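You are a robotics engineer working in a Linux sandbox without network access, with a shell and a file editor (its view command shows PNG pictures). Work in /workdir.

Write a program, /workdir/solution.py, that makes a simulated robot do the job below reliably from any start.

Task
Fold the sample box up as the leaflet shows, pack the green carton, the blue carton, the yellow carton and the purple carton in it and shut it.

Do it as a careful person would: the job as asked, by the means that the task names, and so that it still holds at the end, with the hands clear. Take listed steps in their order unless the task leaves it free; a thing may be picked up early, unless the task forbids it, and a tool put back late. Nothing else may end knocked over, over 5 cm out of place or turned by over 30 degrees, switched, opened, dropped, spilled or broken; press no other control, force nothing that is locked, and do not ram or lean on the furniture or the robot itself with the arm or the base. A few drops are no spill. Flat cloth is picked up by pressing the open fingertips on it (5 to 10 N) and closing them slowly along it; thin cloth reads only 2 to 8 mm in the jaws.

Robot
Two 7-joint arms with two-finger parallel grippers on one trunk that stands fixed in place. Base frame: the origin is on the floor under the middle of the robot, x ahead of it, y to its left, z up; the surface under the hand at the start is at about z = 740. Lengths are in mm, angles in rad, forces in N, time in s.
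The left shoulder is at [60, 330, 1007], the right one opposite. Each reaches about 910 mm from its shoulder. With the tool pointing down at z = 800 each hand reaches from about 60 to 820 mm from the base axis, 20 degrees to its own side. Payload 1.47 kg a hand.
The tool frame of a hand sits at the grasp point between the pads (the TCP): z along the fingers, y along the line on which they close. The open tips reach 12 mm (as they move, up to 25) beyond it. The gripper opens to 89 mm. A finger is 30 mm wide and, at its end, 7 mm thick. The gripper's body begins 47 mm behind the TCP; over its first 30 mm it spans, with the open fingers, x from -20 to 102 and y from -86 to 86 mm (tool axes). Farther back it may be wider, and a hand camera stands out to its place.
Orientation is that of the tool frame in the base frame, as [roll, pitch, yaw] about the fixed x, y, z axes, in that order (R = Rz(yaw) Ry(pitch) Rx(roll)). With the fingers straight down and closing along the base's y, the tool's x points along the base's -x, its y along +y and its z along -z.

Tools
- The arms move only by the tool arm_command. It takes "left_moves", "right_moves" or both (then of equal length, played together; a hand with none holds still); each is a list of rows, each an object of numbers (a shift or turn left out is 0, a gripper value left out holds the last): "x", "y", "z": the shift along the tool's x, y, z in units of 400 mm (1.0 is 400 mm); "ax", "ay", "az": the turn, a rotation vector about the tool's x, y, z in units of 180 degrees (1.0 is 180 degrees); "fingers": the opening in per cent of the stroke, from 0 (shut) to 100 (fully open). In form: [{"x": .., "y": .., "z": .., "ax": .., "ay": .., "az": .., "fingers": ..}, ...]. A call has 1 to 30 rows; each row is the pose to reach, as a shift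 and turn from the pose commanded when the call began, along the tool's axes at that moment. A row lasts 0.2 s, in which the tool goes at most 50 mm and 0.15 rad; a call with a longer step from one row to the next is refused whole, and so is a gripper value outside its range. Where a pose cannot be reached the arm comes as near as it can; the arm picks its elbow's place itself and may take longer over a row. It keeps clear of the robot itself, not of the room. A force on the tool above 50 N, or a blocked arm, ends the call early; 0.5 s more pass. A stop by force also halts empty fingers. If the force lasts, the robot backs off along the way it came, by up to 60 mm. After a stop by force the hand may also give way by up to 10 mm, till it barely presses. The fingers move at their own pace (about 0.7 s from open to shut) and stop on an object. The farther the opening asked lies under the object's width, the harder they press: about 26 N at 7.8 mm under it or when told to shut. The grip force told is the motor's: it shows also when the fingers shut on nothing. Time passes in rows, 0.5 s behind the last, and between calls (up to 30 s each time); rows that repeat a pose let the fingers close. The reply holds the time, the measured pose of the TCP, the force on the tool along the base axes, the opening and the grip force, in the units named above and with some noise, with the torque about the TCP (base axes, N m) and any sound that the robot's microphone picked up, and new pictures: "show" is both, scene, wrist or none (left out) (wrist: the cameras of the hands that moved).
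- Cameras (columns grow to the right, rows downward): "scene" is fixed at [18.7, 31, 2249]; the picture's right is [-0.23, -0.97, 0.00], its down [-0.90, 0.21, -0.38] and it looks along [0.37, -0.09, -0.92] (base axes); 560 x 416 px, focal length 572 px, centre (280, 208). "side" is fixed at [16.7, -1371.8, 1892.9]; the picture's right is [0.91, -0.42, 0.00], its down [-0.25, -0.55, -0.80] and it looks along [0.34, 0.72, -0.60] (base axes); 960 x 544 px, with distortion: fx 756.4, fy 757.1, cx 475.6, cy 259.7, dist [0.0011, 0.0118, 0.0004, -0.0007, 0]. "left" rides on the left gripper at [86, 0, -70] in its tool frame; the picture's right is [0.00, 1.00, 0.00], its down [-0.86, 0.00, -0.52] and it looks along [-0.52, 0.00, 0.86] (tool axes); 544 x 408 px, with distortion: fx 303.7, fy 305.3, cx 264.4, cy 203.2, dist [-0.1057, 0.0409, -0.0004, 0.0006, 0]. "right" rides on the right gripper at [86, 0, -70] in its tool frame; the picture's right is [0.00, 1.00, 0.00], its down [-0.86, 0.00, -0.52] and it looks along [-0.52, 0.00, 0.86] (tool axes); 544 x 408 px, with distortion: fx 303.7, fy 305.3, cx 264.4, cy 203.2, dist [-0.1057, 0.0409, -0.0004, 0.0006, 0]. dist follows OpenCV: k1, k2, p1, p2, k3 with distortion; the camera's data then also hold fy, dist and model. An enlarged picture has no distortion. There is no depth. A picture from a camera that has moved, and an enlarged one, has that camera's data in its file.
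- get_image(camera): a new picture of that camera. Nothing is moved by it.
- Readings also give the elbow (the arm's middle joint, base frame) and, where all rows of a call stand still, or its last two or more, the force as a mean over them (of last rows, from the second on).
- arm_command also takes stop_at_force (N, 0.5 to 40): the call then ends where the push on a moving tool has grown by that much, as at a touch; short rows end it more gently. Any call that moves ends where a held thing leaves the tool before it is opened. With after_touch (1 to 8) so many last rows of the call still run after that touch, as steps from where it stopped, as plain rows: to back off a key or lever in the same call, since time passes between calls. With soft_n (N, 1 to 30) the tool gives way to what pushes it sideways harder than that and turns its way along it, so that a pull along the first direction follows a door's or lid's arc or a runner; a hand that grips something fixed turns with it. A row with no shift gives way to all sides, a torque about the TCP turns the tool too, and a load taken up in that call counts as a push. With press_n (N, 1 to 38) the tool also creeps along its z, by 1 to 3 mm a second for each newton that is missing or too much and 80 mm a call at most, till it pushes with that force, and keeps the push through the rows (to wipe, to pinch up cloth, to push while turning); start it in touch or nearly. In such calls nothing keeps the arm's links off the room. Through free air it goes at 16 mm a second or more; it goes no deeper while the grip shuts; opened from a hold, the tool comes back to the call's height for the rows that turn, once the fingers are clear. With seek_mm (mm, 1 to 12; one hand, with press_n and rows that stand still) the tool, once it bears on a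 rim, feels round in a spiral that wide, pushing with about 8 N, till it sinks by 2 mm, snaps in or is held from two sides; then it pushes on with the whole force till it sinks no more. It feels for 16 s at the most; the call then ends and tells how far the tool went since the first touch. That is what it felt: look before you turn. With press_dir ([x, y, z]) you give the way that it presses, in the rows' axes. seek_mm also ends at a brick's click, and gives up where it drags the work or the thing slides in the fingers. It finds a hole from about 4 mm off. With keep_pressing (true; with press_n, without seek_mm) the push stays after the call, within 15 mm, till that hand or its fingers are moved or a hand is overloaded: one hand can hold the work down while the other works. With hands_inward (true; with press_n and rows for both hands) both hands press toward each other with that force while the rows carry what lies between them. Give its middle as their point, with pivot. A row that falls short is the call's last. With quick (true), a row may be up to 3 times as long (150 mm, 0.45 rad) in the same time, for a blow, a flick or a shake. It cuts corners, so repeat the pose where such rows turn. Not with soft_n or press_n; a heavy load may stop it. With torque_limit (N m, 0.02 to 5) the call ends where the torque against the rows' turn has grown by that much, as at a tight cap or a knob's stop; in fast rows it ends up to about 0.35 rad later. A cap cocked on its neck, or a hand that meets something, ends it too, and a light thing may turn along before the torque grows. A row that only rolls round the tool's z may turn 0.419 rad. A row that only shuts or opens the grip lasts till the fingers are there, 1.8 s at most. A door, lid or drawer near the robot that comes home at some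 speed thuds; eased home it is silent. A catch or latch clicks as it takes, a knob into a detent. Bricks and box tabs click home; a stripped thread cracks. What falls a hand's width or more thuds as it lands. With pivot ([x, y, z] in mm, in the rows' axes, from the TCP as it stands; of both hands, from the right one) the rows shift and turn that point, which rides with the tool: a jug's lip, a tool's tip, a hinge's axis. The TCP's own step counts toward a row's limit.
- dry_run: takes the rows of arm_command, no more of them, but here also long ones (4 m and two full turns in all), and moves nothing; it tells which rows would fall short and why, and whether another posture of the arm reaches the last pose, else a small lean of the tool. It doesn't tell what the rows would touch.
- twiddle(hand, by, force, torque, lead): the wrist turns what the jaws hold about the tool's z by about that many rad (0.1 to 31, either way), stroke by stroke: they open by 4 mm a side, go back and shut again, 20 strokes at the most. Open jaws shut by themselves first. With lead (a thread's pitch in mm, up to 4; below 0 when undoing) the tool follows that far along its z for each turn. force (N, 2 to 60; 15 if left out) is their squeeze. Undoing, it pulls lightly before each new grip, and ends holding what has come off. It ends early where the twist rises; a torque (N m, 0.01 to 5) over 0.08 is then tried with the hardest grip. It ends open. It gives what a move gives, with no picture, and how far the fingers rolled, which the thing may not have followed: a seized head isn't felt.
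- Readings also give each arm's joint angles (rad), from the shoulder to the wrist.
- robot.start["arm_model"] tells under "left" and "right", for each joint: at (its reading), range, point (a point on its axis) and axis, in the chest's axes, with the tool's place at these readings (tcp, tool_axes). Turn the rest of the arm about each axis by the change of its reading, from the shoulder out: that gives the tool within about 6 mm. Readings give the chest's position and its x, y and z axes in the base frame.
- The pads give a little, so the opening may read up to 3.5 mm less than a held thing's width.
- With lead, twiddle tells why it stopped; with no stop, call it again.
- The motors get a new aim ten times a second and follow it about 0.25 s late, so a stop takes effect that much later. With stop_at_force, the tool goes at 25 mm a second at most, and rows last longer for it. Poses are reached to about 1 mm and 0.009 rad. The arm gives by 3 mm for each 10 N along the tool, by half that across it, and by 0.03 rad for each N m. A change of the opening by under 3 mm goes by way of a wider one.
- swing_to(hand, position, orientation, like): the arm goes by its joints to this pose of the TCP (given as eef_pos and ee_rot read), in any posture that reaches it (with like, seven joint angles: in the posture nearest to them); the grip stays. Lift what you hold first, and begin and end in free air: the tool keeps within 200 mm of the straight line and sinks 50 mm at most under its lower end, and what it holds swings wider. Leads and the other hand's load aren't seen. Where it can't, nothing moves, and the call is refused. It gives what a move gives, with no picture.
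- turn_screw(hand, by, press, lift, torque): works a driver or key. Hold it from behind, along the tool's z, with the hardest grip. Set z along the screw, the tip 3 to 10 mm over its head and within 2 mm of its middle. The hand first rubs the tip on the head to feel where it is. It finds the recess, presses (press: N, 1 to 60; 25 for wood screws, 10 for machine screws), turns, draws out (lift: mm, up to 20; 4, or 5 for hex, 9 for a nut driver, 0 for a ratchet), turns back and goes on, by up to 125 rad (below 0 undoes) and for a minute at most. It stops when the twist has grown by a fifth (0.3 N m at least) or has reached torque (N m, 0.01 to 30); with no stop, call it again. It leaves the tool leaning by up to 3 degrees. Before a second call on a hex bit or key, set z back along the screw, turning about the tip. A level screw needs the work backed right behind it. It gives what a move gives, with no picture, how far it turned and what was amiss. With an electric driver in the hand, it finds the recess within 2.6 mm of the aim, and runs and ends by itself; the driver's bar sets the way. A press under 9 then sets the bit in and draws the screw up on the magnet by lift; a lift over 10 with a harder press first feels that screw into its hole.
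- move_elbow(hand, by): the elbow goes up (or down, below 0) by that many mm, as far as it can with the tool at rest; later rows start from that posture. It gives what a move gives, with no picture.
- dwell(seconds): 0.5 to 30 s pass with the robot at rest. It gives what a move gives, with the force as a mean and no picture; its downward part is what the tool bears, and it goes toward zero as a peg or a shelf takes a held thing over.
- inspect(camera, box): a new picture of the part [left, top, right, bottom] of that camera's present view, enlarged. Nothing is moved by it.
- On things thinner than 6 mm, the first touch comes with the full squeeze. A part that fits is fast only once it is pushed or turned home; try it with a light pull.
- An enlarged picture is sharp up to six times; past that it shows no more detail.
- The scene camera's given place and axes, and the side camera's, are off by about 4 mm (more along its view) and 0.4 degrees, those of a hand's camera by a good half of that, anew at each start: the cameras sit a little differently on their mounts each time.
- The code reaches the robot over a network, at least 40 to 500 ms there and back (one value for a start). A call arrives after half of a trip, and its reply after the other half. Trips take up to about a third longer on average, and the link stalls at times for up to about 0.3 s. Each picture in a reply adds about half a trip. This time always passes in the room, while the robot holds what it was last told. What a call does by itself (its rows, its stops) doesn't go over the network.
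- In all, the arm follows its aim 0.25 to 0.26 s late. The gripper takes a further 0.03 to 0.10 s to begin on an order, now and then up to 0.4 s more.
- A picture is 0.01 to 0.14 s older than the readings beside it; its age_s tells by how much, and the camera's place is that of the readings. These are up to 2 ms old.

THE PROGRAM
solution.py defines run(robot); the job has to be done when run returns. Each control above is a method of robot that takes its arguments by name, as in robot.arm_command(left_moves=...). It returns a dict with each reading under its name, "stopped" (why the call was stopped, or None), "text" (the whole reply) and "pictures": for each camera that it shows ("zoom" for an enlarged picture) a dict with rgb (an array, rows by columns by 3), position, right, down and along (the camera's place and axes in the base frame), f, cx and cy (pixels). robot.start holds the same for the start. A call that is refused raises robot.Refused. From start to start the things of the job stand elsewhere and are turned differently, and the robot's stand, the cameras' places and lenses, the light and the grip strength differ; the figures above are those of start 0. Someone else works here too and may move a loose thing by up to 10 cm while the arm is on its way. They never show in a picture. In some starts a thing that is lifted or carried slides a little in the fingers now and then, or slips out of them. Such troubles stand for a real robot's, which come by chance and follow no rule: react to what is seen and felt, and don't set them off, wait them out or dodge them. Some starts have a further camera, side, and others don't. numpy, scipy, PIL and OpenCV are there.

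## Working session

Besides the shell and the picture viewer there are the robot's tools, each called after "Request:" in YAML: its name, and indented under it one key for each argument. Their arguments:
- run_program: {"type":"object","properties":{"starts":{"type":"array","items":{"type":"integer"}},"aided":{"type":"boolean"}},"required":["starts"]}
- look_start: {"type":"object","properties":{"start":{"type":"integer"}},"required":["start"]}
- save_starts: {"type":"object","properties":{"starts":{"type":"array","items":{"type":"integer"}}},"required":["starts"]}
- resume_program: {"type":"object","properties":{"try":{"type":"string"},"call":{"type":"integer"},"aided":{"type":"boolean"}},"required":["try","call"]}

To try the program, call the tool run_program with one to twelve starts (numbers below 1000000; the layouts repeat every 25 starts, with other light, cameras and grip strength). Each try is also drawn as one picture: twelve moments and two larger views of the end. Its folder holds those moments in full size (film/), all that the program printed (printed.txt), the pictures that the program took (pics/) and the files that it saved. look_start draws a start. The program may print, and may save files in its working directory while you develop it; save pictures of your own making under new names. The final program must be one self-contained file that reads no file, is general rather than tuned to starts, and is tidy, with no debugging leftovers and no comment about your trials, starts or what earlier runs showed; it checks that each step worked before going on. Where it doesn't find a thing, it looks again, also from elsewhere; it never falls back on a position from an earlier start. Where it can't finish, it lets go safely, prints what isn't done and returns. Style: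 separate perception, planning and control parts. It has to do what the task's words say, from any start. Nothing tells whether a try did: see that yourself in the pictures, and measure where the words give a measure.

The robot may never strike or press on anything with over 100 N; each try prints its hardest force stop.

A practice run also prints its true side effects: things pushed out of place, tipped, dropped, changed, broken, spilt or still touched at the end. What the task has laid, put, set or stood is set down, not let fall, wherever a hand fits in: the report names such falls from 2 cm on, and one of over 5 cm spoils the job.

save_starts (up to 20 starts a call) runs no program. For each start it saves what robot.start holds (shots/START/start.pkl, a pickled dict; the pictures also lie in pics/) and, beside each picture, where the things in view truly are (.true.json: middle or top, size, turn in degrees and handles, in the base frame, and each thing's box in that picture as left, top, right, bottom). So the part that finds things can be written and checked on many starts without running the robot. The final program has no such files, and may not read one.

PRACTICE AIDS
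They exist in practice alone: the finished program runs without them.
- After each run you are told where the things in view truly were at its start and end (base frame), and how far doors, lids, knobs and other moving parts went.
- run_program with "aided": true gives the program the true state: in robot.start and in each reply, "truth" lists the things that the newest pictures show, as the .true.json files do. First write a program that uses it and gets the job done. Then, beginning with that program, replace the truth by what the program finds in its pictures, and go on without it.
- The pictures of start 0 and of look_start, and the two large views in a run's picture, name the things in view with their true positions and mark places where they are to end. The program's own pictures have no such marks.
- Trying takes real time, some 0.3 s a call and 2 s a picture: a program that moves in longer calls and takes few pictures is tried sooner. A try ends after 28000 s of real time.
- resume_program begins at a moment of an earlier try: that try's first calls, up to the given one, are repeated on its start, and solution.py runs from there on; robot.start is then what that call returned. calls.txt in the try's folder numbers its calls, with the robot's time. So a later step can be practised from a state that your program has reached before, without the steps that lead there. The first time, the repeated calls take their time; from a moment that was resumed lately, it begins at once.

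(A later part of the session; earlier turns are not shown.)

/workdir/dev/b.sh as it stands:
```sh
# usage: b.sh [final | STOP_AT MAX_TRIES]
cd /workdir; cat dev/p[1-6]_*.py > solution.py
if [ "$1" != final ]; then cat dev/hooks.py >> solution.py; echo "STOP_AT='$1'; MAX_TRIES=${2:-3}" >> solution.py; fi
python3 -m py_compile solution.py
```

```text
truly, at the start (base frame, mm): sample box middle [452.0, 17.0, 742.0], turned -110.0 degrees; green carton middle [473.0, 304.0, 750.0], turned -178.0 degrees; sample box inside top [454.0, 17.0, 743.0], turned -110.0 degrees; blue carton middle [612.0, 239.0, 750.0], turned -61.0 degrees; yellow carton middle [585.0, -167.0, 753.0], turned -137.0 degrees; purple carton middle [642.0, -291.0, 750.0], turned -169.0 degrees; sample box right back ear middle [481.0, -125.0, 742.0], turned to 0.0 degrees (shut 90.0, open 0.0); sample box right side middle [409.0, -99.0, 742.0], turned to -0.0 degrees (shut 90.0, open 0.0); sample box right lid wing middle [554.0, -142.0, 741.0], turned to -0.1 degrees (shut 90.0, open 0.0); sample box right front ear middle [337.0, -73.0, 742.0], turned to -0.0 degrees (shut 90.0, open 0.0); sample box left front ear middle [423.0, 160.0, 742.0], turned to 0.0 degrees (shut 90.0, open 0.0); sample box left side middle [495.0, 134.0, 742.0], turned to -0.0 degrees (shut 90.0, open 0.0); sample box back wall middle [524.0, -9.0, 742.0], turned to -0.0 degrees (shut 90.0, open 0.0); sample box wall top middle [361.0, 51.0, 742.0], turned to 0.0 degrees (shut 90.0, open 0.0); sample box front wall middle [380.0, 44.0, 742.0], turned to 0.0 degrees (shut 90.0, open 0.0); sample box inner wall middle [341.0, 58.0, 742.0], turned to 0.0 degrees (shut 90.0, open 0.0)
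truly, at the end (base frame, mm): sample box middle [404.0, -24.0, 741.0], turned -92.0 degrees; green carton middle [433.0, 24.0, 753.0], turned 179.0 degrees; sample box inside top [405.0, -24.0, 743.0], turned -92.0 degrees; blue carton middle [388.0, 24.0, 753.0], turned 178.0 degrees; yellow carton middle [429.0, -72.0, 753.0], turned 178.0 degrees; purple carton middle [384.0, -69.0, 753.0], turned 179.0 degrees; black plug middle [464.0, -482.0, 746.0], turned 177.0 degrees; green plug middle [427.0, -482.0, 746.0], turned 177.0 degrees; blue plug middle [501.0, -494.0, 746.0], turned 177.0 degrees; yellow plug middle [538.0, -506.0, 746.0], turned 177.0 degrees; red plug middle [390.0, -506.0, 746.0], turned 177.0 degrees; sample box right side middle [401.0, -130.0, 759.0], turned to 91.8 degrees (shut 90.0, open 0.0); sample box right lid wing middle [406.0, -124.0, 764.0], turned to 101.5 degrees (shut 90.0, open 0.0); sample box right back ear middle [455.0, -111.0, 758.0], turned to 96.2 degrees (shut 90.0, open 0.0); white plug middle [353.0, -494.0, 746.0], turned 177.0 degrees; sample box left side middle [406.0, 82.0, 759.0], turned to 90.4 degrees (shut 90.0, open 0.0)
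truly, parts that move: sample box right back ear turns from 90 (shut) to 0 (open) degrees: 0 at the start, -78.3 to 169.5 on the way, 96.2 at the end; sample box right side turns from 90 (shut) to 0 (open) degrees: -0 at the start, -0.1 to 160.3 on the way, 91.8 at the end; sample box right lid wing turns from 90 (shut) to 0 (open) degrees: -0.1 at the start, -0.1 to 172 on the way, 101.5 at the end; sample box right front ear turns from 90 (shut) to 0 (open) degrees: -0 at the start, -78.4 to 171.4 on the way, 89.4 at the end; sample box left front ear turns from 90 (shut) to 0 (open) degrees: 0 at the start, -77 to 172 on the way, 89.4 at the end; sample box left side turns from 90 (shut) to 0 (open) degrees: -0 at the start, -0 to 159.8 on the way, 90.4 at the end; sample box back wall turns from 90 (shut) to 0 (open) degrees: -0 at the start, -0 to 90.9 on the way, 86.4 at the end; sample box wall top turns from 90 (shut) to 0 (open) degrees: 0 at the start, -0.1 to 98.7 on the way, 89.1 at the end
eyes ('left',)
eyes ('left',)
retry take_stock  1 t 28.2
The box is folded, packed and shut.

start 404: the program ran to its end; ended at 1050 s after 427 calls; force stops 0; side effects: none; picture: runs/084_start404/film.png
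truly, at the start (base frame, mm): sample box middle [509.0, 84.0, 742.0], turned 106.0 degrees; green carton middle [356.0, 209.0, 750.0], turned -44.0 degrees; sample box inside top [507.0, 83.0, 743.0], turned 106.0 degrees; blue carton middle [564.0, 355.0, 750.0], turned 145.0 degrees; yellow carton middle [319.0, -161.0, 750.0], turned -156.0 degrees; purple carton middle [354.0, -285.0, 750.0], turned 162.0 degrees; sample box left back ear middle [471.0, -57.0, 742.0], turned to 0.0 degrees (shut 90.0, open 0.0); sample box left lid wing middle [397.0, -69.0, 742.0], turned to 0.0 degrees (shut 90.0, open 0.0); sample box left side middle [544.0, -36.0, 742.0], turned to -0.0 degrees (shut 90.0, open 0.0); sample box lid middle [367.0, 42.0, 742.0], turned to 0.0 degrees (shut 90.0, open 0.0); sample box back wall middle [435.0, 62.0, 742.0], turned to -0.0 degrees (shut 90.0, open 0.0); sample box right back ear middle [401.0, 181.0, 742.0], turned to 0.0 degrees (shut 90.0, open 0.0); sample box right side middle [474.0, 203.0, 742.0], turned to -0.0 degrees (shut 90.0, open 0.0); sample box left front ear middle [618.0, -13.0, 742.0], turned to -0.0 degrees (shut 90.0, open 0.0); sample box lid flap middle [302.0, 22.0, 742.0], turned to -0.0 degrees (shut 90.0, open 0.0); sample box right lid wing middle [332.0, 151.0, 742.0], turned to 0.0 degrees (shut 90.0, open 0.0)
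truly, at the end (base frame, mm): sample box middle [368.0, -22.0, 741.0], turned -92.0 degrees; green carton middle [396.0, 22.0, 753.0], turned 178.0 degrees; sample box inside top [370.0, -22.0, 743.0], turned -92.0 degrees; blue carton middle [352.0, 23.0, 753.0], turned -2.0 degrees; yellow carton middle [391.0, -71.0, 753.0], turned 177.0 degrees; purple carton middle [345.0, -69.0, 753.0], turned 178.0 degrees; blue plug middle [451.0, -494.0, 746.0], turned 177.0 degrees; black plug middle [414.0, -482.0, 746.0], turned 177.0 degrees; yellow plug middle [488.0, -506.0, 746.0], turned 177.0 degrees; green plug middle [377.0, -482.0, 746.0], turned 177.0 degrees; sample box right back ear middle [420.0, -110.0, 759.0], turned to 92.4 degrees (shut 90.0, open 0.0); sample box right lid wing middle [369.0, -122.0, 764.0], turned to 100.8 degrees (shut 90.0, open 0.0); sample box right side middle [364.0, -128.0, 759.0], turned to 90.3 degrees (shut 90.0, open 0.0); red plug middle [340.0, -506.0, 746.0], turned 177.0 degrees; white plug middle [303.0, -494.0, 746.0], turned 177.0 degrees; sample box left side middle [372.0, 85.0, 759.0], turned to 90.2 degrees (shut 90.0, open 0.0)
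truly, parts that move: sample box left back ear turns from 90 (shut) to 0 (open) degrees: 0 at the start, -76.7 to 172 on the way, 89.2 at the end; sample box left lid wing turns from 90 (shut) to 0 (open) degrees: 0 at the start, 0 to 170.9 on the way, 100.6 at the end; sample box left side turns from 90 (shut) to 0 (open) degrees: -0 at the start, -0 to 159.8 on the way, 90.2 at the end; sample box lid turns from 90 (shut) to 0 (open) degrees: 0 at the start, -0.1 to 94 on the way, 94 at the end; sample box back wall turns from 90 (shut) to 0 (open) degrees: -0 at the start, -0 to 90.8 on the way, 86.4 at the end; sample box right back ear turns from 90 (shut) to 0 (open) degrees: 0 at the start, -78 to 169.1 on the way, 92.4 at the end; sample box right side turns from 90 (shut) to 0 (open) degrees: -0 at the start, -0 to 160.2 on the way, 90.3 at the end; sample box left front ear turns from 90 (shut) to 0 (open) degrees: -0 at the start, -76.7 to 171.8 on the way, 89.4 at the end
eyes ('left',)
eyes ('left',)
The box is folded, packed and shut.

start 406: the program ran to its end; ended at 908 s after 439 calls; force stops 0; side effects: none; picture: runs/084_start406/film.png
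truly, at the start (base frame, mm): sample box middle [509.0, 2.0, 742.0], turned 87.0 degrees; green carton middle [382.0, 224.0, 750.0], turned 72.0 degrees; sample box inside top [508.0, 2.0, 743.0], turned 87.0 degrees; blue carton middle [493.0, 257.0, 750.0], turned -120.0 degrees; yellow carton middle [569.0, -295.0, 750.0], turned 54.0 degrees; purple carton middle [478.0, -194.0, 750.0], turned -120.0 degrees; sample box right back ear middle [440.0, 130.0, 742.0], turned to 0.0 degrees (shut 90.0, open 0.0); sample box left side middle [503.0, -122.0, 742.0], turned to -0.0 degrees (shut 90.0, open 0.0); sample box left back ear middle [427.0, -117.0, 742.0], turned to 0.0 degrees (shut 90.0, open 0.0); sample box right side middle [516.0, 126.0, 742.0], turned to -0.0 degrees (shut 90.0, open 0.0); sample box right lid wing middle [365.0, 125.0, 742.0], turned to 0.0 degrees (shut 90.0, open 0.0); sample box left front ear middle [579.0, -126.0, 742.0], turned to -0.0 degrees (shut 90.0, open 0.0); sample box left lid wing middle [353.0, -104.0, 742.0], turned to 0.0 degrees (shut 90.0, open 0.0); sample box back wall middle [433.0, 7.0, 742.0], turned to -0.0 degrees (shut 90.0, open 0.0); sample box lid middle [361.0, 10.0, 742.0], turned to 0.0 degrees (shut 90.0, open 0.0); sample box right front ear middle [593.0, 122.0, 742.0], turned to -0.0 degrees (shut 90.0, open 0.0)
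truly, at the end (base frame, mm): sample box middle [406.0, -16.0, 741.0], turned -93.0 degrees; green carton middle [434.0, 31.0, 753.0], turned -3.0 degrees; sample box inside top [408.0, -16.0, 743.0], turned -93.0 degrees; blue carton middle [389.0, 31.0, 753.0], turned 177.0 degrees; yellow carton middle [430.0, -66.0, 753.0], turned -3.0 degrees; purple carton middle [386.0, -61.0, 753.0], turned 177.0 degrees; black plug middle [464.0, -482.0, 746.0], turned 177.0 degrees; green plug middle [427.0, -482.0, 746.0], turned 177.0 degrees; blue plug middle [501.0, -494.0, 746.0], turned 177.0 degrees; yellow plug middle [538.0, -506.0, 746.0], turned 177.0 degrees; red plug middle [390.0, -506.0, 746.0], turned 177.0 degrees; sample box right side middle [401.0, -122.0, 759.0], turned to 90.7 degrees (shut 90.0, open 0.0); sample box right lid wing middle [406.0, -116.0, 763.0], turned to 100.5 degrees (shut 90.0, open 0.0); white plug middle [353.0, -494.0, 746.0], turned 177.0 degrees; sample box right back ear middle [457.0, -105.0, 758.0], turned to 91.5 degrees (shut 90.0, open 0.0); sample box left side middle [411.0, 90.0, 759.0], turned to 91.0 degrees (shut 90.0, open 0.0)
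truly, parts that move: sample box right back ear turns from 90 (shut) to 0 (open) degrees: 0 at the start, -77.8 to 168.9 on the way, 91.5 at the end; sample box left side turns from 90 (shut) to 0 (open) degrees: -0 at the start, -0.1 to 159.9 on the way, 91 at the end; sample box left back ear turns from 90 (shut) to 0 (open) degrees: 0 at the start, -77.2 to 170.6 on the way, 89.2 at the end; sample box right side turns from 90 (shut) to 0 (open) degrees: -0 at the start, -0 to 160.1 on the way, 90.7 at the end; sample box right lid wing turns from 90 (shut) to 0 (open) degrees: 0 at the start, 0 to 170.5 on the way, 100.5 at the end; sample box left front ear turns from 90 (shut) to 0 (open) degrees: -0 at the start, -77.2 to 170.9 on the way, 89.4 at the end; sample box left lid wing turns from 90 (shut) to 0 (open) degrees: 0 at the start, 0 to 170.5 on the way, 100.3 at the end; sample box back wall turns from 90 (shut) to 0 (open) degrees: -0 at the start, -0 to 90.8 on the way, 86.5 at the end
eyes ('left',)
eyes ('left',)
 setback the fingers came down on something
retry pack green 1 t 689.2
The box is folded, packed and shut.

start 407: the program ran to its end; ended at 1151 s after 509 calls; force stops 0; side effects: none; picture: runs/084_start407/film.png
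truly, at the start (base frame, mm): sample box middle [591.0, 56.0, 742.0], turned 109.0 degrees; green carton middle [636.0, 253.0, 750.0], turned -13.0 degrees; sample box inside top [590.0, 56.0, 743.0], turned 109.0 degrees; blue carton middle [477.0, 309.0, 750.0], turned 62.0 degrees; yellow carton middle [491.0, -198.0, 750.0], turned 11.0 degrees; purple carton middle [729.0, -213.0, 750.0], turned -141.0 degrees; sample box left lid wing middle [485.0, -100.0, 742.0], turned to 0.0 degrees (shut 90.0, open 0.0); sample box left back ear middle [559.0, -85.0, 742.0], turned to 0.0 degrees (shut 90.0, open 0.0); sample box lid flap middle [387.0, -13.0, 742.0], turned to -0.0 degrees (shut 90.0, open 0.0); sample box lid middle [451.0, 9.0, 742.0], turned to 0.0 degrees (shut 90.0, open 0.0); sample box back wall middle [519.0, 32.0, 742.0], turned to -0.0 degrees (shut 90.0, open 0.0); sample box left side middle [631.0, -61.0, 742.0], turned to -0.0 degrees (shut 90.0, open 0.0); sample box right back ear middle [480.0, 149.0, 742.0], turned to 0.0 degrees (shut 90.0, open 0.0); sample box right lid wing middle [412.0, 117.0, 742.0], turned to 0.0 degrees (shut 90.0, open 0.0); sample box right side middle [552.0, 174.0, 742.0], turned to -0.0 degrees (shut 90.0, open 0.0); sample box left front ear middle [704.0, -36.0, 742.0], turned to -0.0 degrees (shut 90.0, open 0.0)
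truly, at the end (base frame, mm): sample box middle [478.0, -21.0, 741.0], turned -94.0 degrees; green carton middle [506.0, 24.0, 753.0], turned 177.0 degrees; sample box inside top [480.0, -21.0, 743.0], turned -94.0 degrees; blue carton middle [459.0, 26.0, 753.0], turned -4.0 degrees; yellow carton middle [497.0, -70.0, 753.0], turned -3.0 degrees; purple carton middle [454.0, -69.0, 753.0], turned 177.0 degrees; green plug middle [527.0, -482.0, 746.0], turned 177.0 degrees; white plug middle [453.0, -494.0, 746.0], turned 177.0 degrees; black plug middle [564.0, -482.0, 746.0], turned 177.0 degrees; red plug middle [490.0, -506.0, 746.0], turned 177.0 degrees; sample box right side middle [471.0, -127.0, 759.0], turned to 90.4 degrees (shut 90.0, open 0.0); sample box right lid wing middle [477.0, -121.0, 763.0], turned to 100.8 degrees (shut 90.0, open 0.0); blue plug middle [601.0, -494.0, 746.0], turned 177.0 degrees; sample box right back ear middle [527.0, -111.0, 759.0], turned to 93.1 degrees (shut 90.0, open 0.0); sample box right front ear middle [417.0, -102.0, 759.0], turned to 89.4 degrees (shut 90.0, open 0.0); yellow plug middle [638.0, -506.0, 746.0], turned 177.0 degrees
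truly, parts that move: sample box left lid wing turns from 90 (shut) to 0 (open) degrees: 0 at the start, 0 to 170.1 on the way, 100.1 at the end; sample box left back ear turns from 90 (shut) to 0 (open) degrees: 0 at the start, -74.6 to 171.5 on the way, 89.2 at the end; sample box lid flap turns from 90 (shut) to 0 (open) degrees: -0 at the start, -9.7 to 114.2 on the way, 84.3 at the end; sample box lid turns from 90 (shut) to 0 (open) degrees: 0 at the start, -0.2 to 94.8 on the way, 94.8 at the end; sample box back wall turns from 90 (shut) to 0 (open) degrees: -0 at the start, -0 to 90.8 on the way, 86.5 at the end; sample box left side turns from 90 (shut) to 0 (open) degrees: -0 at the start, -0 to 159.1 on the way, 90.4 at the end; sample box right back ear turns from 90 (shut) to 0 (open) degrees: 0 at the start, -76.4 to 171 on the way, 93.1 at the end; sample box right lid wing turns from 90 (shut) to 0 (open) degrees: 0 at the start, 0 to 170.6 on the way, 100.8 at the end
eyes ('left',)
eyes ('left',)
 setback the fingers came down on something
retry pack green 1 t 824.4
 setback stopped in row 2 (left hand): the held thing left the tool; the commanded pose is now the measured one
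retry pack blue 1 t 887.0
 setback stopped in row 3 (left hand): the held thing left the tool; the commanded pose is now the measured one
retry pack blue 2 t 919.4
The box is folded, packed and shut.

start 408: the program ran to its end; ended at 1076 s after 442 calls; force stops 0; side effects: none; picture: runs/084_start408/film.png
truly, at the start (base frame, mm): sample box middle [444.0, 73.0, 741.0], turned -71.0 degrees; green carton middle [402.0, 367.0, 750.0], turned 86.0 degrees; sample box inside top [445.0, 74.0, 743.0], turned -71.0 degrees; blue carton middle [546.0, 334.0, 750.0], turned -12.0 degrees; yellow carton middle [351.0, -163.0, 750.0], turned 176.0 degrees; purple carton middle [544.0, -170.0, 750.0], turned 76.0 degrees; sample box right back ear middle [556.0, -19.0, 741.0], turned to 0.0 degrees (shut 90.0, open 0.0); sample box right side middle [485.0, -44.0, 741.0], turned to 0.0 degrees (shut 90.0, open 0.0); sample box right lid wing middle [624.0, 15.0, 741.0], turned to 0.0 degrees (shut 90.0, open 0.0); sample box right front ear middle [412.0, -69.0, 741.0], turned to 0.0 degrees (shut 90.0, open 0.0); sample box left back ear middle [475.0, 215.0, 741.0], turned to 0.0 degrees (shut 90.0, open 0.0); sample box left side middle [403.0, 191.0, 741.0], turned to 0.0 degrees (shut 90.0, open 0.0); sample box left lid wing middle [548.0, 231.0, 741.0], turned to 0.0 degrees (shut 90.0, open 0.0); sample box left front ear middle [330.0, 165.0, 741.0], turned to 0.0 degrees (shut 90.0, open 0.0); blue plug middle [501.0, -444.0, 746.0], turned 177.0 degrees; yellow plug middle [538.0, -456.0, 746.0], turned 177.0 degrees
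truly, at the end (base frame, mm): sample box middle [401.0, -16.0, 741.0], turned -93.0 degrees; green carton middle [430.0, 28.0, 753.0], turned -3.0 degrees; sample box inside top [402.0, -16.0, 743.0], turned -93.0 degrees; blue carton middle [382.0, 30.0, 753.0], turned -3.0 degrees; yellow carton middle [426.0, -63.0, 753.0], turned -3.0 degrees; purple carton middle [381.0, -62.0, 753.0], turned -3.0 degrees; black plug middle [464.0, -432.0, 746.0], turned 177.0 degrees; blue plug middle [501.0, -444.0, 746.0], turned 177.0 degrees; green plug middle [427.0, -432.0, 746.0], turned 177.0 degrees; yellow plug middle [538.0, -456.0, 746.0], turned 177.0 degrees; red plug middle [390.0, -456.0, 746.0], turned 177.0 degrees; white plug middle [353.0, -444.0, 746.0], turned 177.0 degrees; sample box right back ear middle [451.0, -105.0, 759.0], turned to 91.2 degrees (shut 90.0, open 0.0); sample box right side middle [395.0, -122.0, 759.0], turned to 90.2 degrees (shut 90.0, open 0.0); sample box right lid wing middle [400.0, -116.0, 763.0], turned to 102.0 degrees (shut 90.0, open 0.0); sample box left side middle [407.0, 90.0, 759.0], turned to 90.2 degrees (shut 90.0, open 0.0)
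truly, parts that move: sample box right back ear turns from 90 (shut) to 0 (open) degrees: 0 at the start, -75.7 to 170.8 on the way, 91.2 at the end; sample box right side turns from 90 (shut) to 0 (open) degrees: 0 at the start, 0 to 159.4 on the way, 90.2 at the end; sample box right lid wing turns from 90 (shut) to 0 (open) degrees: 0 at the start, 0 to 172 on the way, 102 at the end; sample box right front ear turns from 90 (shut) to 0 (open) degrees: 0 at the start, -75.8 to 169.4 on the way, 89.4 at the end; sample box left back ear turns from 90 (shut) to 0 (open) degrees: 0 at the start, -76.7 to 169.7 on the way, 89.2 at the end; sample box left side turns from 90 (shut) to 0 (open) degrees: 0 at the start, 0 to 159.8 on the way, 90.2 at the end; sample box left lid wing turns from 90 (shut) to 0 (open) degrees: 0 at the start, 0 to 169.8 on the way, 100.1 at the end; sample box left front ear turns from 90 (shut) to 0 (open) degrees: 0 at the start, -76.8 to 171 on the way, 89.4 at the end
eyes ('left',)
eyes ('left',)
 setback the carton is not in the fingers
retry pack blue 1 t 833.8
The box is folded, packed and shut.

start 410: the program ran to its end; ended at 1020 s after 419 calls; force stops 0; side effects: none; picture: runs/084_start410/film.png
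truly, at the start (base frame, mm): sample box middle [545.0, -47.0, 742.0], turned -74.0 degrees; green carton middle [560.0, 207.0, 750.0], turned 161.0 degrees; sample box inside top [546.0, -46.0, 743.0], turned -74.0 degrees; blue carton middle [579.0, 323.0, 750.0], turned 61.0 degrees; yellow carton middle [533.0, -317.0, 750.0], turned -98.0 degrees; purple carton middle [627.0, -213.0, 750.0], turned 114.0 degrees; sample box left front ear middle [436.0, 50.0, 742.0], turned to -0.0 degrees (shut 90.0, open 0.0); sample box left side middle [510.0, 72.0, 742.0], turned to -0.0 degrees (shut 90.0, open 0.0); sample box right front ear middle [506.0, -187.0, 742.0], turned to -0.0 degrees (shut 90.0, open 0.0); sample box left back ear middle [583.0, 94.0, 742.0], turned to 0.0 degrees (shut 90.0, open 0.0); sample box inner wall middle [432.0, -80.0, 742.0], turned to 0.0 degrees (shut 90.0, open 0.0); sample box wall top middle [451.0, -74.0, 742.0], turned to 0.0 degrees (shut 90.0, open 0.0); sample box front wall middle [471.0, -68.0, 742.0], turned to -0.0 degrees (shut 90.0, open 0.0); sample box right side middle [580.0, -166.0, 742.0], turned to -0.0 degrees (shut 90.0, open 0.0); sample box left lid wing middle [657.0, 106.0, 742.0], turned to 0.0 degrees (shut 90.0, open 0.0); sample box back wall middle [618.0, -25.0, 742.0], turned to -0.0 degrees (shut 90.0, open 0.0)
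truly, at the end (base frame, mm): sample box middle [439.0, -21.0, 741.0], turned -92.0 degrees; green carton middle [466.0, 26.0, 753.0], turned -2.0 degrees; sample box inside top [441.0, -21.0, 743.0], turned -92.0 degrees; blue carton middle [422.0, 26.0, 753.0], turned -2.0 degrees; yellow carton middle [465.0, -67.0, 753.0], turned 178.0 degrees; purple carton middle [415.0, -68.0, 753.0], turned -1.0 degrees; green plug middle [477.0, -482.0, 746.0], turned 177.0 degrees; black plug middle [514.0, -482.0, 746.0], turned 177.0 degrees; blue plug middle [551.0, -494.0, 746.0], turned 177.0 degrees; red plug middle [440.0, -506.0, 746.0], turned 177.0 degrees; white plug middle [403.0, -494.0, 746.0], turned 177.0 degrees; sample box right side middle [436.0, -127.0, 759.0], turned to 91.7 degrees (shut 90.0, open 0.0); sample box right lid wing middle [441.0, -121.0, 763.0], turned to 99.9 degrees (shut 90.0, open 0.0); yellow plug middle [588.0, -506.0, 746.0], turned 177.0 degrees; sample box right back ear middle [491.0, -109.0, 758.0], turned to 92.9 degrees (shut 90.0, open 0.0); sample box right front ear middle [381.0, -104.0, 758.0], turned to 89.4 degrees (shut 90.0, open 0.0)
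truly, parts that move: sample box left front ear turns from 90 (shut) to 0 (open) degrees: -0 at the start, -75.5 to 172 on the way, 89.4 at the end; sample box left side turns from 90 (shut) to 0 (open) degrees: -0 at the start, -0 to 159.4 on the way, 90.4 at the end; sample box right front ear turns from 90 (shut) to 0 (open) degrees: -0 at the start, -75.8 to 169.5 on the way, 89.4 at the end; sample box left back ear turns from 90 (shut) to 0 (open) degrees: 0 at the start, -75.4 to 170.7 on the way, 89.2 at the end; sample box inner wall turns from 90 (shut) to 0 (open) degrees: 0 at the start, 0 to 110.9 on the way, 90.6 at the end; sample box wall top turns from 90 (shut) to 0 (open) degrees: 0 at the start, -0.1 to 98.8 on the way, 88.2 at the end; sample box front wall turns from 90 (shut) to 0 (open) degrees: -0 at the start, -0 to 91.9 on the way, 89.1 at the end; sample box right side turns from 90 (shut) to 0 (open) degrees: -0 at the start, -0 to 159.5 on the way, 91.7 at the end
eyes ('left',)
eyes ('left',)
 setback the carton is not in the fingers
retry lay_out  1 t 108.9
The box is folded, packed and shut.

start 414: the program ran to its end; ended at 1017 s after 451 calls; force stops 0; side effects: none; picture: runs/084_start414/film.png
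truly, at the start (base frame, mm): sample box middle [503.0, 1.0, 742.0], turned 17.0 degrees; green carton middle [297.0, 118.0, 750.0], turned -18.0 degrees; sample box inside top [502.0, 3.0, 743.0], turned 17.0 degrees; blue carton middle [359.0, 295.0, 750.0], turned -152.0 degrees; yellow carton middle [551.0, -182.0, 750.0], turned -78.0 degrees; purple carton middle [383.0, -237.0, 750.0], turned -25.0 degrees; sample box lid flap middle [439.0, 207.0, 742.0], turned to -0.0 degrees (shut 90.0, open 0.0); sample box lid middle [459.0, 143.0, 742.0], turned to 0.0 degrees (shut 90.0, open 0.0); sample box left lid wing middle [349.0, 111.0, 742.0], turned to 0.0 degrees (shut 90.0, open 0.0); sample box back wall middle [480.0, 75.0, 742.0], turned to -0.0 degrees (shut 90.0, open 0.0); sample box left front ear middle [407.0, -109.0, 742.0], turned to -0.0 degrees (shut 90.0, open 0.0); sample box right lid wing middle [568.0, 179.0, 742.0], turned to 0.0 degrees (shut 90.0, open 0.0); sample box left back ear middle [362.0, 37.0, 742.0], turned to 0.0 degrees (shut 90.0, open 0.0); sample box inner wall middle [538.0, -111.0, 742.0], turned to 0.0 degrees (shut 90.0, open 0.0); sample box wall top middle [532.0, -92.0, 742.0], turned to 0.0 degrees (shut 90.0, open 0.0); sample box right back ear middle [599.0, 110.0, 742.0], turned to 0.0 degrees (shut 90.0, open 0.0)
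truly, at the end (base frame, mm): sample box middle [361.0, -21.0, 741.0], turned -93.0 degrees; green carton middle [390.0, 22.0, 753.0], turned 177.0 degrees; sample box inside top [363.0, -21.0, 743.0], turned -93.0 degrees; blue carton middle [349.0, 25.0, 753.0], turned 176.0 degrees; yellow carton middle [386.0, -73.0, 753.0], turned 177.0 degrees; purple carton middle [342.0, -68.0, 753.0], turned 177.0 degrees; blue plug middle [451.0, -444.0, 746.0], turned 177.0 degrees; yellow plug middle [488.0, -456.0, 746.0], turned 177.0 degrees; black plug middle [414.0, -432.0, 746.0], turned 177.0 degrees; green plug middle [377.0, -432.0, 746.0], turned 177.0 degrees; red plug middle [340.0, -456.0, 746.0], turned 177.0 degrees; white plug middle [303.0, -444.0, 746.0], turned 177.0 degrees; sample box right back ear middle [411.0, -110.0, 759.0], turned to 92.8 degrees (shut 90.0, open 0.0); sample box right lid wing middle [360.0, -121.0, 763.0], turned to 99.9 degrees (shut 90.0, open 0.0); sample box right side middle [355.0, -127.0, 759.0], turned to 90.2 degrees (shut 90.0, open 0.0); sample box left side middle [368.0, 85.0, 759.0], turned to 91.6 degrees (shut 90.0, open 0.0)
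truly, parts that move: sample box lid flap turns from 90 (shut) to 0 (open) degrees: -0 at the start, -11 to 108.1 on the way, 84.7 at the end; sample box lid turns from 90 (shut) to 0 (open) degrees: 0 at the start, -0.3 to 94.3 on the way, 94.3 at the end; sample box left lid wing turns from 90 (shut) to 0 (open) degrees: 0 at the start, 0 to 172 on the way, 101.1 at the end; sample box back wall turns from 90 (shut) to 0 (open) degrees: -0 at the start, -0 to 90.8 on the way, 86.4 at the end; sample box left front ear turns from 90 (shut) to 0 (open) degrees: -0 at the start, -78.9 to 169 on the way, 89.4 at the end; sample box right lid wing turns from 90 (shut) to 0 (open) degrees: 0 at the start, 0 to 169.3 on the way, 99.9 at the end; sample box left back ear turns from 90 (shut) to 0 (open) degrees: 0 at the start, -78.9 to 169.6 on the way, 89.3 at the end; sample box inner wall turns from 90 (shut) to 0 (open) degrees: 0 at the start, -0.1 to 111.2 on the way, 91.5 at the end
eyes ('left',)
eyes ('left',)
retry fold_back  1 t 566.3
The box is folded, packed and shut.

start 421: the program ran to its end; ended at 901 s after 377 calls; force stops 0; side effects: none; picture: runs/084_start421/film.png
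truly, at the start (base frame, mm): sample box middle [392.0, 76.0, 742.0], turned 161.0 degrees; green carton middle [610.0, 322.0, 750.0], turned -50.0 degrees; sample box inside top [392.0, 75.0, 743.0], turned 161.0 degrees; blue carton middle [366.0, 302.0, 750.0], turned -175.0 degrees; yellow carton middle [521.0, -268.0, 750.0], turned -91.0 degrees; purple carton middle [319.0, -286.0, 750.0], turned -29.0 degrees; sample box left lid wing middle [453.0, -103.0, 742.0], turned to 0.0 degrees (shut 90.0, open 0.0); sample box left back ear middle [486.0, -35.0, 742.0], turned to 0.0 degrees (shut 90.0, open 0.0); sample box lid flap middle [324.0, -128.0, 742.0], turned to -0.0 degrees (shut 90.0, open 0.0); sample box lid middle [345.0, -64.0, 742.0], turned to 0.0 degrees (shut 90.0, open 0.0); sample box inner wall middle [430.0, 188.0, 742.0], turned to 0.0 degrees (shut 90.0, open 0.0); sample box wall top middle [424.0, 169.0, 742.0], turned to 0.0 degrees (shut 90.0, open 0.0); sample box back wall middle [368.0, 3.0, 742.0], turned to -0.0 degrees (shut 90.0, open 0.0); sample box front wall middle [417.0, 149.0, 742.0], turned to -0.0 degrees (shut 90.0, open 0.0); box leaflet middle [749.0, -64.0, 873.0], turned -87.0 degrees; sample box left side middle [510.0, 37.0, 742.0], turned to -0.0 degrees (shut 90.0, open 0.0)
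truly, at the end (base frame, mm): sample box middle [315.0, -24.0, 741.0], turned -91.0 degrees; green carton middle [342.0, 22.0, 753.0], turned 179.0 degrees; sample box inside top [316.0, -24.0, 743.0], turned -91.0 degrees; blue carton middle [296.0, 26.0, 753.0], turned 179.0 degrees; yellow carton middle [341.0, -71.0, 753.0], turned 180.0 degrees; purple carton middle [295.0, -69.0, 753.0], turned 180.0 degrees; yellow plug middle [438.0, -506.0, 746.0], turned 177.0 degrees; blue plug middle [401.0, -494.0, 746.0], turned 177.0 degrees; black plug middle [364.0, -482.0, 746.0], turned 177.0 degrees; green plug middle [327.0, -482.0, 746.0], turned 177.0 degrees; sample box right back ear middle [368.0, -111.0, 759.0], turned to 92.1 degrees (shut 90.0, open 0.0); sample box right lid wing middle [318.0, -124.0, 764.0], turned to 101.1 degrees (shut 90.0, open 0.0); sample box right side middle [313.0, -130.0, 759.0], turned to 90.3 degrees (shut 90.0, open 0.0); red plug middle [290.0, -506.0, 746.0], turned 177.0 degrees; sample box left back ear middle [372.0, 62.0, 759.0], turned to 89.2 degrees (shut 90.0, open 0.0); white plug middle [253.0, -494.0, 746.0], turned 177.0 degrees
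truly, parts that move: sample box left lid wing turns from 90 (shut) to 0 (open) degrees: 0 at the start, 0 to 167.9 on the way, 99.2 at the end; sample box left back ear turns from 90 (shut) to 0 (open) degrees: 0 at the start, -76.2 to 169.4 on the way, 89.2 at the end; sample box lid flap turns from 90 (shut) to 0 (open) degrees: -0 at the start, -9.9 to 115.2 on the way, 85.1 at the end; sample box lid turns from 90 (shut) to 0 (open) degrees: 0 at the start, -0.2 to 93.7 on the way, 93.7 at the end; sample box inner wall turns from 90 (shut) to 0 (open) degrees: 0 at the start, -0.1 to 110.5 on the way, 90 at the end; sample box wall top turns from 90 (shut) to 0 (open) degrees: 0 at the start, 0 to 98.5 on the way, 88.9 at the end; sample box back wall turns from 90 (shut) to 0 (open) degrees: -0 at the start, -0 to 90.8 on the way, 86.4 at the end; sample box front wall turns from 90 (shut) to 0 (open) degrees: -0 at the start, -0 to 91.9 on the way, 89.1 at the end
eyes ('right',)
eyes ('right',)
 setback the carton is not in the fingers
retry pack purple 1 t 777.0
The box is folded, packed and shut.

start 323: the program ran to its end; ended at 855 s after 400 calls; force stops 0; side effects: none; picture: runs/084_start323/film.png
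truly, at the start (base frame, mm): sample box middle [597.0, 49.0, 742.0], turned 76.0 degrees; green carton middle [606.0, 242.0, 750.0], turned -95.0 degrees; sample box inside top [596.0, 50.0, 743.0], turned 76.0 degrees; blue carton middle [465.0, 304.0, 750.0], turned -130.0 degrees; yellow carton middle [448.0, -344.0, 750.0], turned -95.0 degrees; purple carton middle [609.0, -181.0, 750.0], turned 75.0 degrees; sample box left side middle [567.0, -71.0, 742.0], turned to -0.0 degrees (shut 90.0, open 0.0); sample box left back ear middle [494.0, -52.0, 742.0], turned to 0.0 degrees (shut 90.0, open 0.0); sample box left front ear middle [642.0, -89.0, 742.0], turned to -0.0 degrees (shut 90.0, open 0.0); sample box left lid wing middle [424.0, -25.0, 742.0], turned to 0.0 degrees (shut 90.0, open 0.0); sample box right lid wing middle [479.0, 197.0, 742.0], turned to 0.0 degrees (shut 90.0, open 0.0); sample box lid flap middle [388.0, 102.0, 742.0], turned to -0.0 degrees (shut 90.0, open 0.0); sample box lid middle [454.0, 85.0, 742.0], turned to 0.0 degrees (shut 90.0, open 0.0); sample box right back ear middle [554.0, 188.0, 742.0], turned to 0.0 degrees (shut 90.0, open 0.0); sample box back wall middle [523.0, 68.0, 742.0], turned to -0.0 degrees (shut 90.0, open 0.0); sample box front wall middle [672.0, 31.0, 742.0], turned to -0.0 degrees (shut 90.0, open 0.0)
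truly, at the end (base frame, mm): sample box middle [406.0, -18.0, 741.0], turned -91.0 degrees; green carton middle [432.0, 28.0, 753.0], turned 178.0 degrees; sample box inside top [408.0, -18.0, 743.0], turned -91.0 degrees; blue carton middle [389.0, 28.0, 753.0], turned 179.0 degrees; yellow carton middle [434.0, -65.0, 753.0], turned 179.0 degrees; purple carton middle [388.0, -65.0, 753.0], turned -1.0 degrees; black plug middle [464.0, -532.0, 746.0], turned 177.0 degrees; sample box right side middle [404.0, -124.0, 759.0], turned to 90.8 degrees (shut 90.0, open 0.0); sample box right lid wing middle [409.0, -118.0, 763.0], turned to 100.4 degrees (shut 90.0, open 0.0); green plug middle [427.0, -532.0, 746.0], turned 177.0 degrees; sample box right back ear middle [459.0, -105.0, 758.0], turned to 91.4 degrees (shut 90.0, open 0.0); blue plug middle [501.0, -544.0, 746.0], turned 177.0 degrees; yellow plug middle [538.0, -556.0, 746.0], turned 177.0 degrees; sample box left side middle [409.0, 88.0, 759.0], turned to 90.5 degrees (shut 90.0, open 0.0); sample box left lid wing middle [414.0, 81.0, 763.0], turned to 100.4 degrees (shut 90.0, open 0.0); red plug middle [390.0, -556.0, 746.0], turned 177.0 degrees
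truly, parts that move: sample box left side turns from 90 (shut) to 0 (open) degrees: -0 at the start, -0.1 to 159.8 on the way, 90.5 at the end; sample box left back ear turns from 90 (shut) to 0 (open) degrees: 0 at the start, -76.9 to 170.4 on the way, 89.2 at the end; sample box left front ear turns from 90 (shut) to 0 (open) degrees: -0 at the start, -77 to 170.6 on the way, 89.4 at the end; sample box left lid wing turns from 90 (shut) to 0 (open) degrees: 0 at the start, 0 to 170.3 on the way, 100.4 at the end; sample box right lid wing turns from 90 (shut) to 0 (open) degrees: 0 at the start, 0 to 170.3 on the way, 100.4 at the end; sample box lid flap turns from 90 (shut) to 0 (open) degrees: -0 at the start, -11 to 117.3 on the way, 84.2 at the end; sample box lid turns from 90 (shut) to 0 (open) degrees: 0 at the start, -0.1 to 94.9 on the way, 94.9 at the end; sample box right back ear turns from 90 (shut) to 0 (open) degrees: 0 at the start, -76.7 to 172 on the way, 91.4 at the end
eyes ('right',)
eyes ('right',)
The box is folded, packed and shut.
```

```bash
cd /workdir; sh dev/b.sh final; grep -n -E "hooks|rec\.pkl|FORCE_EYES|open\(|truth" solution.py; wc solution.py; python3 -c "import ast;ast.parse(open('solution.py').read());print('ok')"; cp solution.py dev/final_candidate_085.py
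```

```text
 1868 10837 92254 solution.py
ok
```

Request:
run_program:
  starts: [500,501,502,503,504,505,506,507,508,509,510,511]

```text
start 500: the program ran to its end; ended at 692 s after 307 calls; force stops 0; side effects: none; picture: runs/085_start500/film.png
truly, at the start (base frame, mm): sample box middle [542.0, 40.0, 742.0], turned 166.0 degrees; green carton middle [721.0, 269.0, 750.0], turned -174.0 degrees; sample box inside top [541.0, 38.0, 743.0], turned 166.0 degrees; blue carton middle [690.0, 185.0, 750.0], turned -108.0 degrees; yellow carton middle [402.0, -325.0, 750.0], turned 160.0 degrees; purple carton middle [534.0, -446.0, 750.0], turned 95.0 degrees; sample box right front ear middle [440.0, 145.0, 742.0], turned to -0.0 degrees (shut 90.0, open 0.0); sample box right side middle [421.0, 70.0, 742.0], turned to -0.0 degrees (shut 90.0, open 0.0); sample box lid flap middle [490.0, -169.0, 742.0], turned to -0.0 degrees (shut 90.0, open 0.0); sample box right lid wing middle [394.0, -78.0, 742.0], turned to 0.0 degrees (shut 90.0, open 0.0); sample box lid middle [506.0, -104.0, 742.0], turned to 0.0 degrees (shut 90.0, open 0.0); sample box front wall middle [560.0, 114.0, 742.0], turned to -0.0 degrees (shut 90.0, open 0.0); sample box wall top middle [565.0, 135.0, 742.0], turned to 0.0 degrees (shut 90.0, open 0.0); sample box inner wall middle [570.0, 155.0, 742.0], turned to 0.0 degrees (shut 90.0, open 0.0); sample box right back ear middle [403.0, -4.0, 742.0], turned to 0.0 degrees (shut 90.0, open 0.0); sample box back wall middle [523.0, -35.0, 742.0], turned to -0.0 degrees (shut 90.0, open 0.0)
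truly, at the end (base frame, mm): sample box middle [441.0, -18.0, 741.0], turned -92.0 degrees; green carton middle [467.0, 31.0, 753.0], turned 178.0 degrees; sample box inside top [442.0, -18.0, 743.0], turned -92.0 degrees; blue carton middle [422.0, 30.0, 753.0], turned 178.0 degrees; yellow carton middle [466.0, -66.0, 753.0], turned 178.0 degrees; purple carton middle [419.0, -65.0, 753.0], turned -2.0 degrees; sample box right side middle [437.0, -124.0, 759.0], turned to 90.7 degrees (shut 90.0, open 0.0); sample box right lid wing middle [442.0, -118.0, 763.0], turned to 101.7 degrees (shut 90.0, open 0.0); sample box right back ear middle [492.0, -106.0, 758.0], turned to 94.0 degrees (shut 90.0, open 0.0); sample box left side middle [445.0, 88.0, 759.0], turned to 90.5 degrees (shut 90.0, open 0.0); sample box left lid wing middle [449.0, 82.0, 763.0], turned to 96.4 degrees (shut 90.0, open 0.0); sample box right front ear middle [382.0, -101.0, 759.0], turned to 89.4 degrees (shut 90.0, open 0.0); green plug middle [477.0, -582.0, 746.0], turned 177.0 degrees; black plug middle [514.0, -582.0, 746.0], turned 177.0 degrees; sample box left back ear middle [500.0, 66.0, 759.0], turned to 89.2 degrees (shut 90.0, open 0.0); sample box left front ear middle [388.0, 69.0, 759.0], turned to 89.4 degrees (shut 90.0, open 0.0)
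truly, parts that move: sample box right front ear turns from 90 (shut) to 0 (open) degrees: -0 at the start, -76.5 to 169.9 on the way, 89.4 at the end; sample box right side turns from 90 (shut) to 0 (open) degrees: -0 at the start, -0 to 159.7 on the way, 90.7 at the end; sample box lid flap turns from 90 (shut) to 0 (open) degrees: -0 at the start, -8.4 to 121 on the way, 84.2 at the end; sample box right lid wing turns from 90 (shut) to 0 (open) degrees: 0 at the start, 0 to 172 on the way, 101.7 at the end; sample box lid turns from 90 (shut) to 0 (open) degrees: 0 at the start, -0.2 to 94.9 on the way, 94.9 at the end; sample box front wall turns from 90 (shut) to 0 (open) degrees: -0 at the start, -0 to 92 on the way, 89.1 at the end; sample box wall top turns from 90 (shut) to 0 (open) degrees: 0 at the start, -0.1 to 98.6 on the way, 89.6 at the end; sample box inner wall turns from 90 (shut) to 0 (open) degrees: 0 at the start, -0.7 to 110.9 on the way, 89.3 at the end
The box is folded, packed and shut.

start 501: the program ran to its end; ended at 751 s after 326 calls; force stops 0; side effects: none; picture: runs/085_start501/film.png
truly, at the start (base frame, mm): sample box middle [497.0, -16.0, 742.0], turned -104.0 degrees; green carton middle [589.0, 359.0, 750.0], turned 60.0 degrees; sample box inside top [499.0, -16.0, 743.0], turned -104.0 degrees; blue carton middle [499.0, 359.0, 750.0], turned -24.0 degrees; yellow carton middle [444.0, -201.0, 750.0], turned -6.0 degrees; purple carton middle [636.0, -271.0, 750.0], turned 81.0 degrees; sample box right front ear middle [393.0, -118.0, 742.0], turned to -0.0 degrees (shut 90.0, open 0.0); sample box left front ear middle [452.0, 123.0, 742.0], turned to -0.0 degrees (shut 90.0, open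 0.0); sample box right side middle [467.0, -136.0, 742.0], turned to -0.0 degrees (shut 90.0, open 0.0); sample box left side middle [527.0, 105.0, 742.0], turned to -0.0 degrees (shut 90.0, open 0.0); sample box wall top middle [402.0, 8.0, 742.0], turned to 0.0 degrees (shut 90.0, open 0.0); sample box front wall middle [422.0, 3.0, 742.0], turned to -0.0 degrees (shut 90.0, open 0.0); sample box inner wall middle [382.0, 12.0, 742.0], turned to 0.0 degrees (shut 90.0, open 0.0); sample box right back ear middle [541.0, -154.0, 742.0], turned to 0.0 degrees (shut 90.0, open 0.0); sample box left back ear middle [600.0, 86.0, 742.0], turned to 0.0 degrees (shut 90.0, open 0.0); sample box back wall middle [572.0, -34.0, 742.0], turned to -0.0 degrees (shut 90.0, open 0.0)
truly, at the end (base frame, mm): sample box middle [442.0, -21.0, 741.0], turned -93.0 degrees; green carton middle [472.0, 25.0, 753.0], turned -4.0 degrees; sample box inside top [443.0, -21.0, 743.0], turned -93.0 degrees; blue carton middle [428.0, 27.0, 753.0], turned -3.0 degrees; yellow carton middle [467.0, -70.0, 753.0], turned -4.0 degrees; purple carton middle [421.0, -67.0, 753.0], turned -4.0 degrees; green plug middle [477.0, -482.0, 746.0], turned 177.0 degrees; black plug middle [514.0, -482.0, 746.0], turned 177.0 degrees; blue plug middle [551.0, -494.0, 746.0], turned 177.0 degrees; red plug middle [440.0, -506.0, 746.0], turned 177.0 degrees; white plug middle [403.0, -494.0, 746.0], turned 177.0 degrees; sample box right side middle [436.0, -127.0, 759.0], turned to 90.5 degrees (shut 90.0, open 0.0); sample box right lid wing middle [441.0, -121.0, 763.0], turned to 99.8 degrees (shut 90.0, open 0.0); yellow plug middle [588.0, -506.0, 746.0], turned 177.0 degrees; sample box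 right back ear middle [492.0, -110.0, 759.0], turned to 91.3 degrees (shut 90.0, open 0.0); sample box left side middle [448.0, 85.0, 759.0], turned to 90.3 degrees (shut 90.0, open 0.0)
truly, parts that move: sample box right front ear turns from 90 (shut) to 0 (open) degrees: -0 at the start, -77.1 to 171 on the way, 89.4 at the end; sample box left front ear turns from 90 (shut) to 0 (open) degrees: -0 at the start, -76.2 to 169.8 on the way, 89.4 at the end; sample box right side turns from 90 (shut) to 0 (open) degrees: -0 at the start, -0.1 to 159.9 on the way, 90.5 at the end; sample box left side turns from 90 (shut) to 0 (open) degrees: -0 at the start, -0 to 159.6 on the way, 90.3 at the end; sample box wall top turns from 90 (shut) to 0 (open) degrees: 0 at the start, -0.4 to 98.5 on the way, 89.1 at the end; sample box front wall turns from 90 (shut) to 0 (open) degrees: -0 at the start, -0 to 92 on the way, 89.1 at the end; sample box inner wall turns from 90 (shut) to 0 (open) degrees: 0 at the start, -1 to 111 on the way, 89.8 at the end; sample box right back ear turns from 90 (shut) to 0 (open) degrees: 0 at the start, -77.1 to 171.9 on the way, 91.3 at the end
The box is folded, packed and shut.

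start 502: the program ran to its end; ended at 722 s after 341 calls; force stops 0; side effects: none; picture: runs/085_start502/film.png
truly, at the start (base frame, mm): sample box middle [499.0, 14.0, 742.0], turned -168.0 degrees; green carton middle [355.0, 225.0, 750.0], turned -40.0 degrees; sample box inside top [500.0, 12.0, 743.0], turned -168.0 degrees; blue carton middle [450.0, 253.0, 750.0], turned -64.0 degrees; yellow carton middle [604.0, -256.0, 750.0], turned -156.0 degrees; purple carton middle [437.0, -400.0, 750.0], turned -165.0 degrees; sample box right lid wing middle [418.0, -157.0, 742.0], turned to 0.0 degrees (shut 90.0, open 0.0); sample box inner wall middle [475.0, 130.0, 742.0], turned to 0.0 degrees (shut 90.0, open 0.0); sample box right back ear middle [394.0, -86.0, 742.0], turned to 0.0 degrees (shut 90.0, open 0.0); sample box wall top middle [479.0, 110.0, 742.0], turned to 0.0 degrees (shut 90.0, open 0.0); sample box lid middle [530.0, -131.0, 742.0], turned to 0.0 degrees (shut 90.0, open 0.0); sample box front wall middle [483.0, 89.0, 742.0], turned to -0.0 degrees (shut 90.0, open 0.0); sample box lid flap middle [544.0, -197.0, 742.0], turned to -0.0 degrees (shut 90.0, open 0.0); sample box back wall middle [515.0, -61.0, 742.0], turned to -0.0 degrees (shut 90.0, open 0.0); sample box right front ear middle [362.0, 64.0, 742.0], turned to -0.0 degrees (shut 90.0, open 0.0); sample box right side middle [378.0, -12.0, 742.0], turned to -0.0 degrees (shut 90.0, open 0.0)
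truly, at the end (base frame, mm): sample box middle [354.0, -21.0, 741.0], turned -93.0 degrees; green carton middle [385.0, 24.0, 753.0], turned -3.0 degrees; sample box inside top [356.0, -21.0, 743.0], turned -93.0 degrees; blue carton middle [335.0, 28.0, 753.0], turned 177.0 degrees; yellow carton middle [378.0, -69.0, 753.0], turned 177.0 degrees; purple carton middle [332.0, -68.0, 753.0], turned 177.0 degrees; black plug middle [414.0, -532.0, 746.0], turned 177.0 degrees; blue plug middle [451.0, -544.0, 746.0], turned 177.0 degrees; sample box right back ear middle [405.0, -110.0, 759.0], turned to 90.2 degrees (shut 90.0, open 0.0); yellow plug middle [488.0, -556.0, 746.0], turned 177.0 degrees; green plug middle [377.0, -532.0, 746.0], turned 177.0 degrees; sample box right lid wing middle [354.0, -121.0, 763.0], turned to 100.4 degrees (shut 90.0, open 0.0); sample box right side middle [348.0, -127.0, 759.0], turned to 90.1 degrees (shut 90.0, open 0.0); sample box left side middle [360.0, 86.0, 759.0], turned to 90.1 degrees (shut 90.0, open 0.0); sample box left back ear middle [414.0, 62.0, 759.0], turned to 89.2 degrees (shut 90.0, open 0.0); sample box left lid wing middle [364.0, 78.0, 763.0], turned to 101.3 degrees (shut 90.0, open 0.0)
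truly, parts that move: sample box right lid wing turns from 90 (shut) to 0 (open) degrees: 0 at the start, 0 to 170.2 on the way, 100.4 at the end; sample box inner wall turns from 90 (shut) to 0 (open) degrees: 0 at the start, -0.1 to 110.5 on the way, 88.7 at the end; sample box right back ear turns from 90 (shut) to 0 (open) degrees: 0 at the start, -77.9 to 171.4 on the way, 90.2 at the end; sample box wall top turns from 90 (shut) to 0 (open) degrees: 0 at the start, 0 to 98.5 on the way, 90.2 at the end; sample box lid turns from 90 (shut) to 0 (open) degrees: 0 at the start, -0.2 to 94.5 on the way, 94.5 at the end; sample box front wall turns from 90 (shut) to 0 (open) degrees: -0 at the start, -0.1 to 91.9 on the way, 89.1 at the end; sample box lid flap turns from 90 (shut) to 0 (open) degrees: -0 at the start, -10.5 to 109.6 on the way, 84.5 at the end; sample box back wall turns from 90 (shut) to 0 (open) degrees: -0 at the start, -0 to 90.7 on the way, 86.5 at the end
The box is folded, packed and shut.

start 503: the program ran to its end; ended at 759 s after 373 calls; force stops 0; side effects: none; picture: runs/085_start503/film.png
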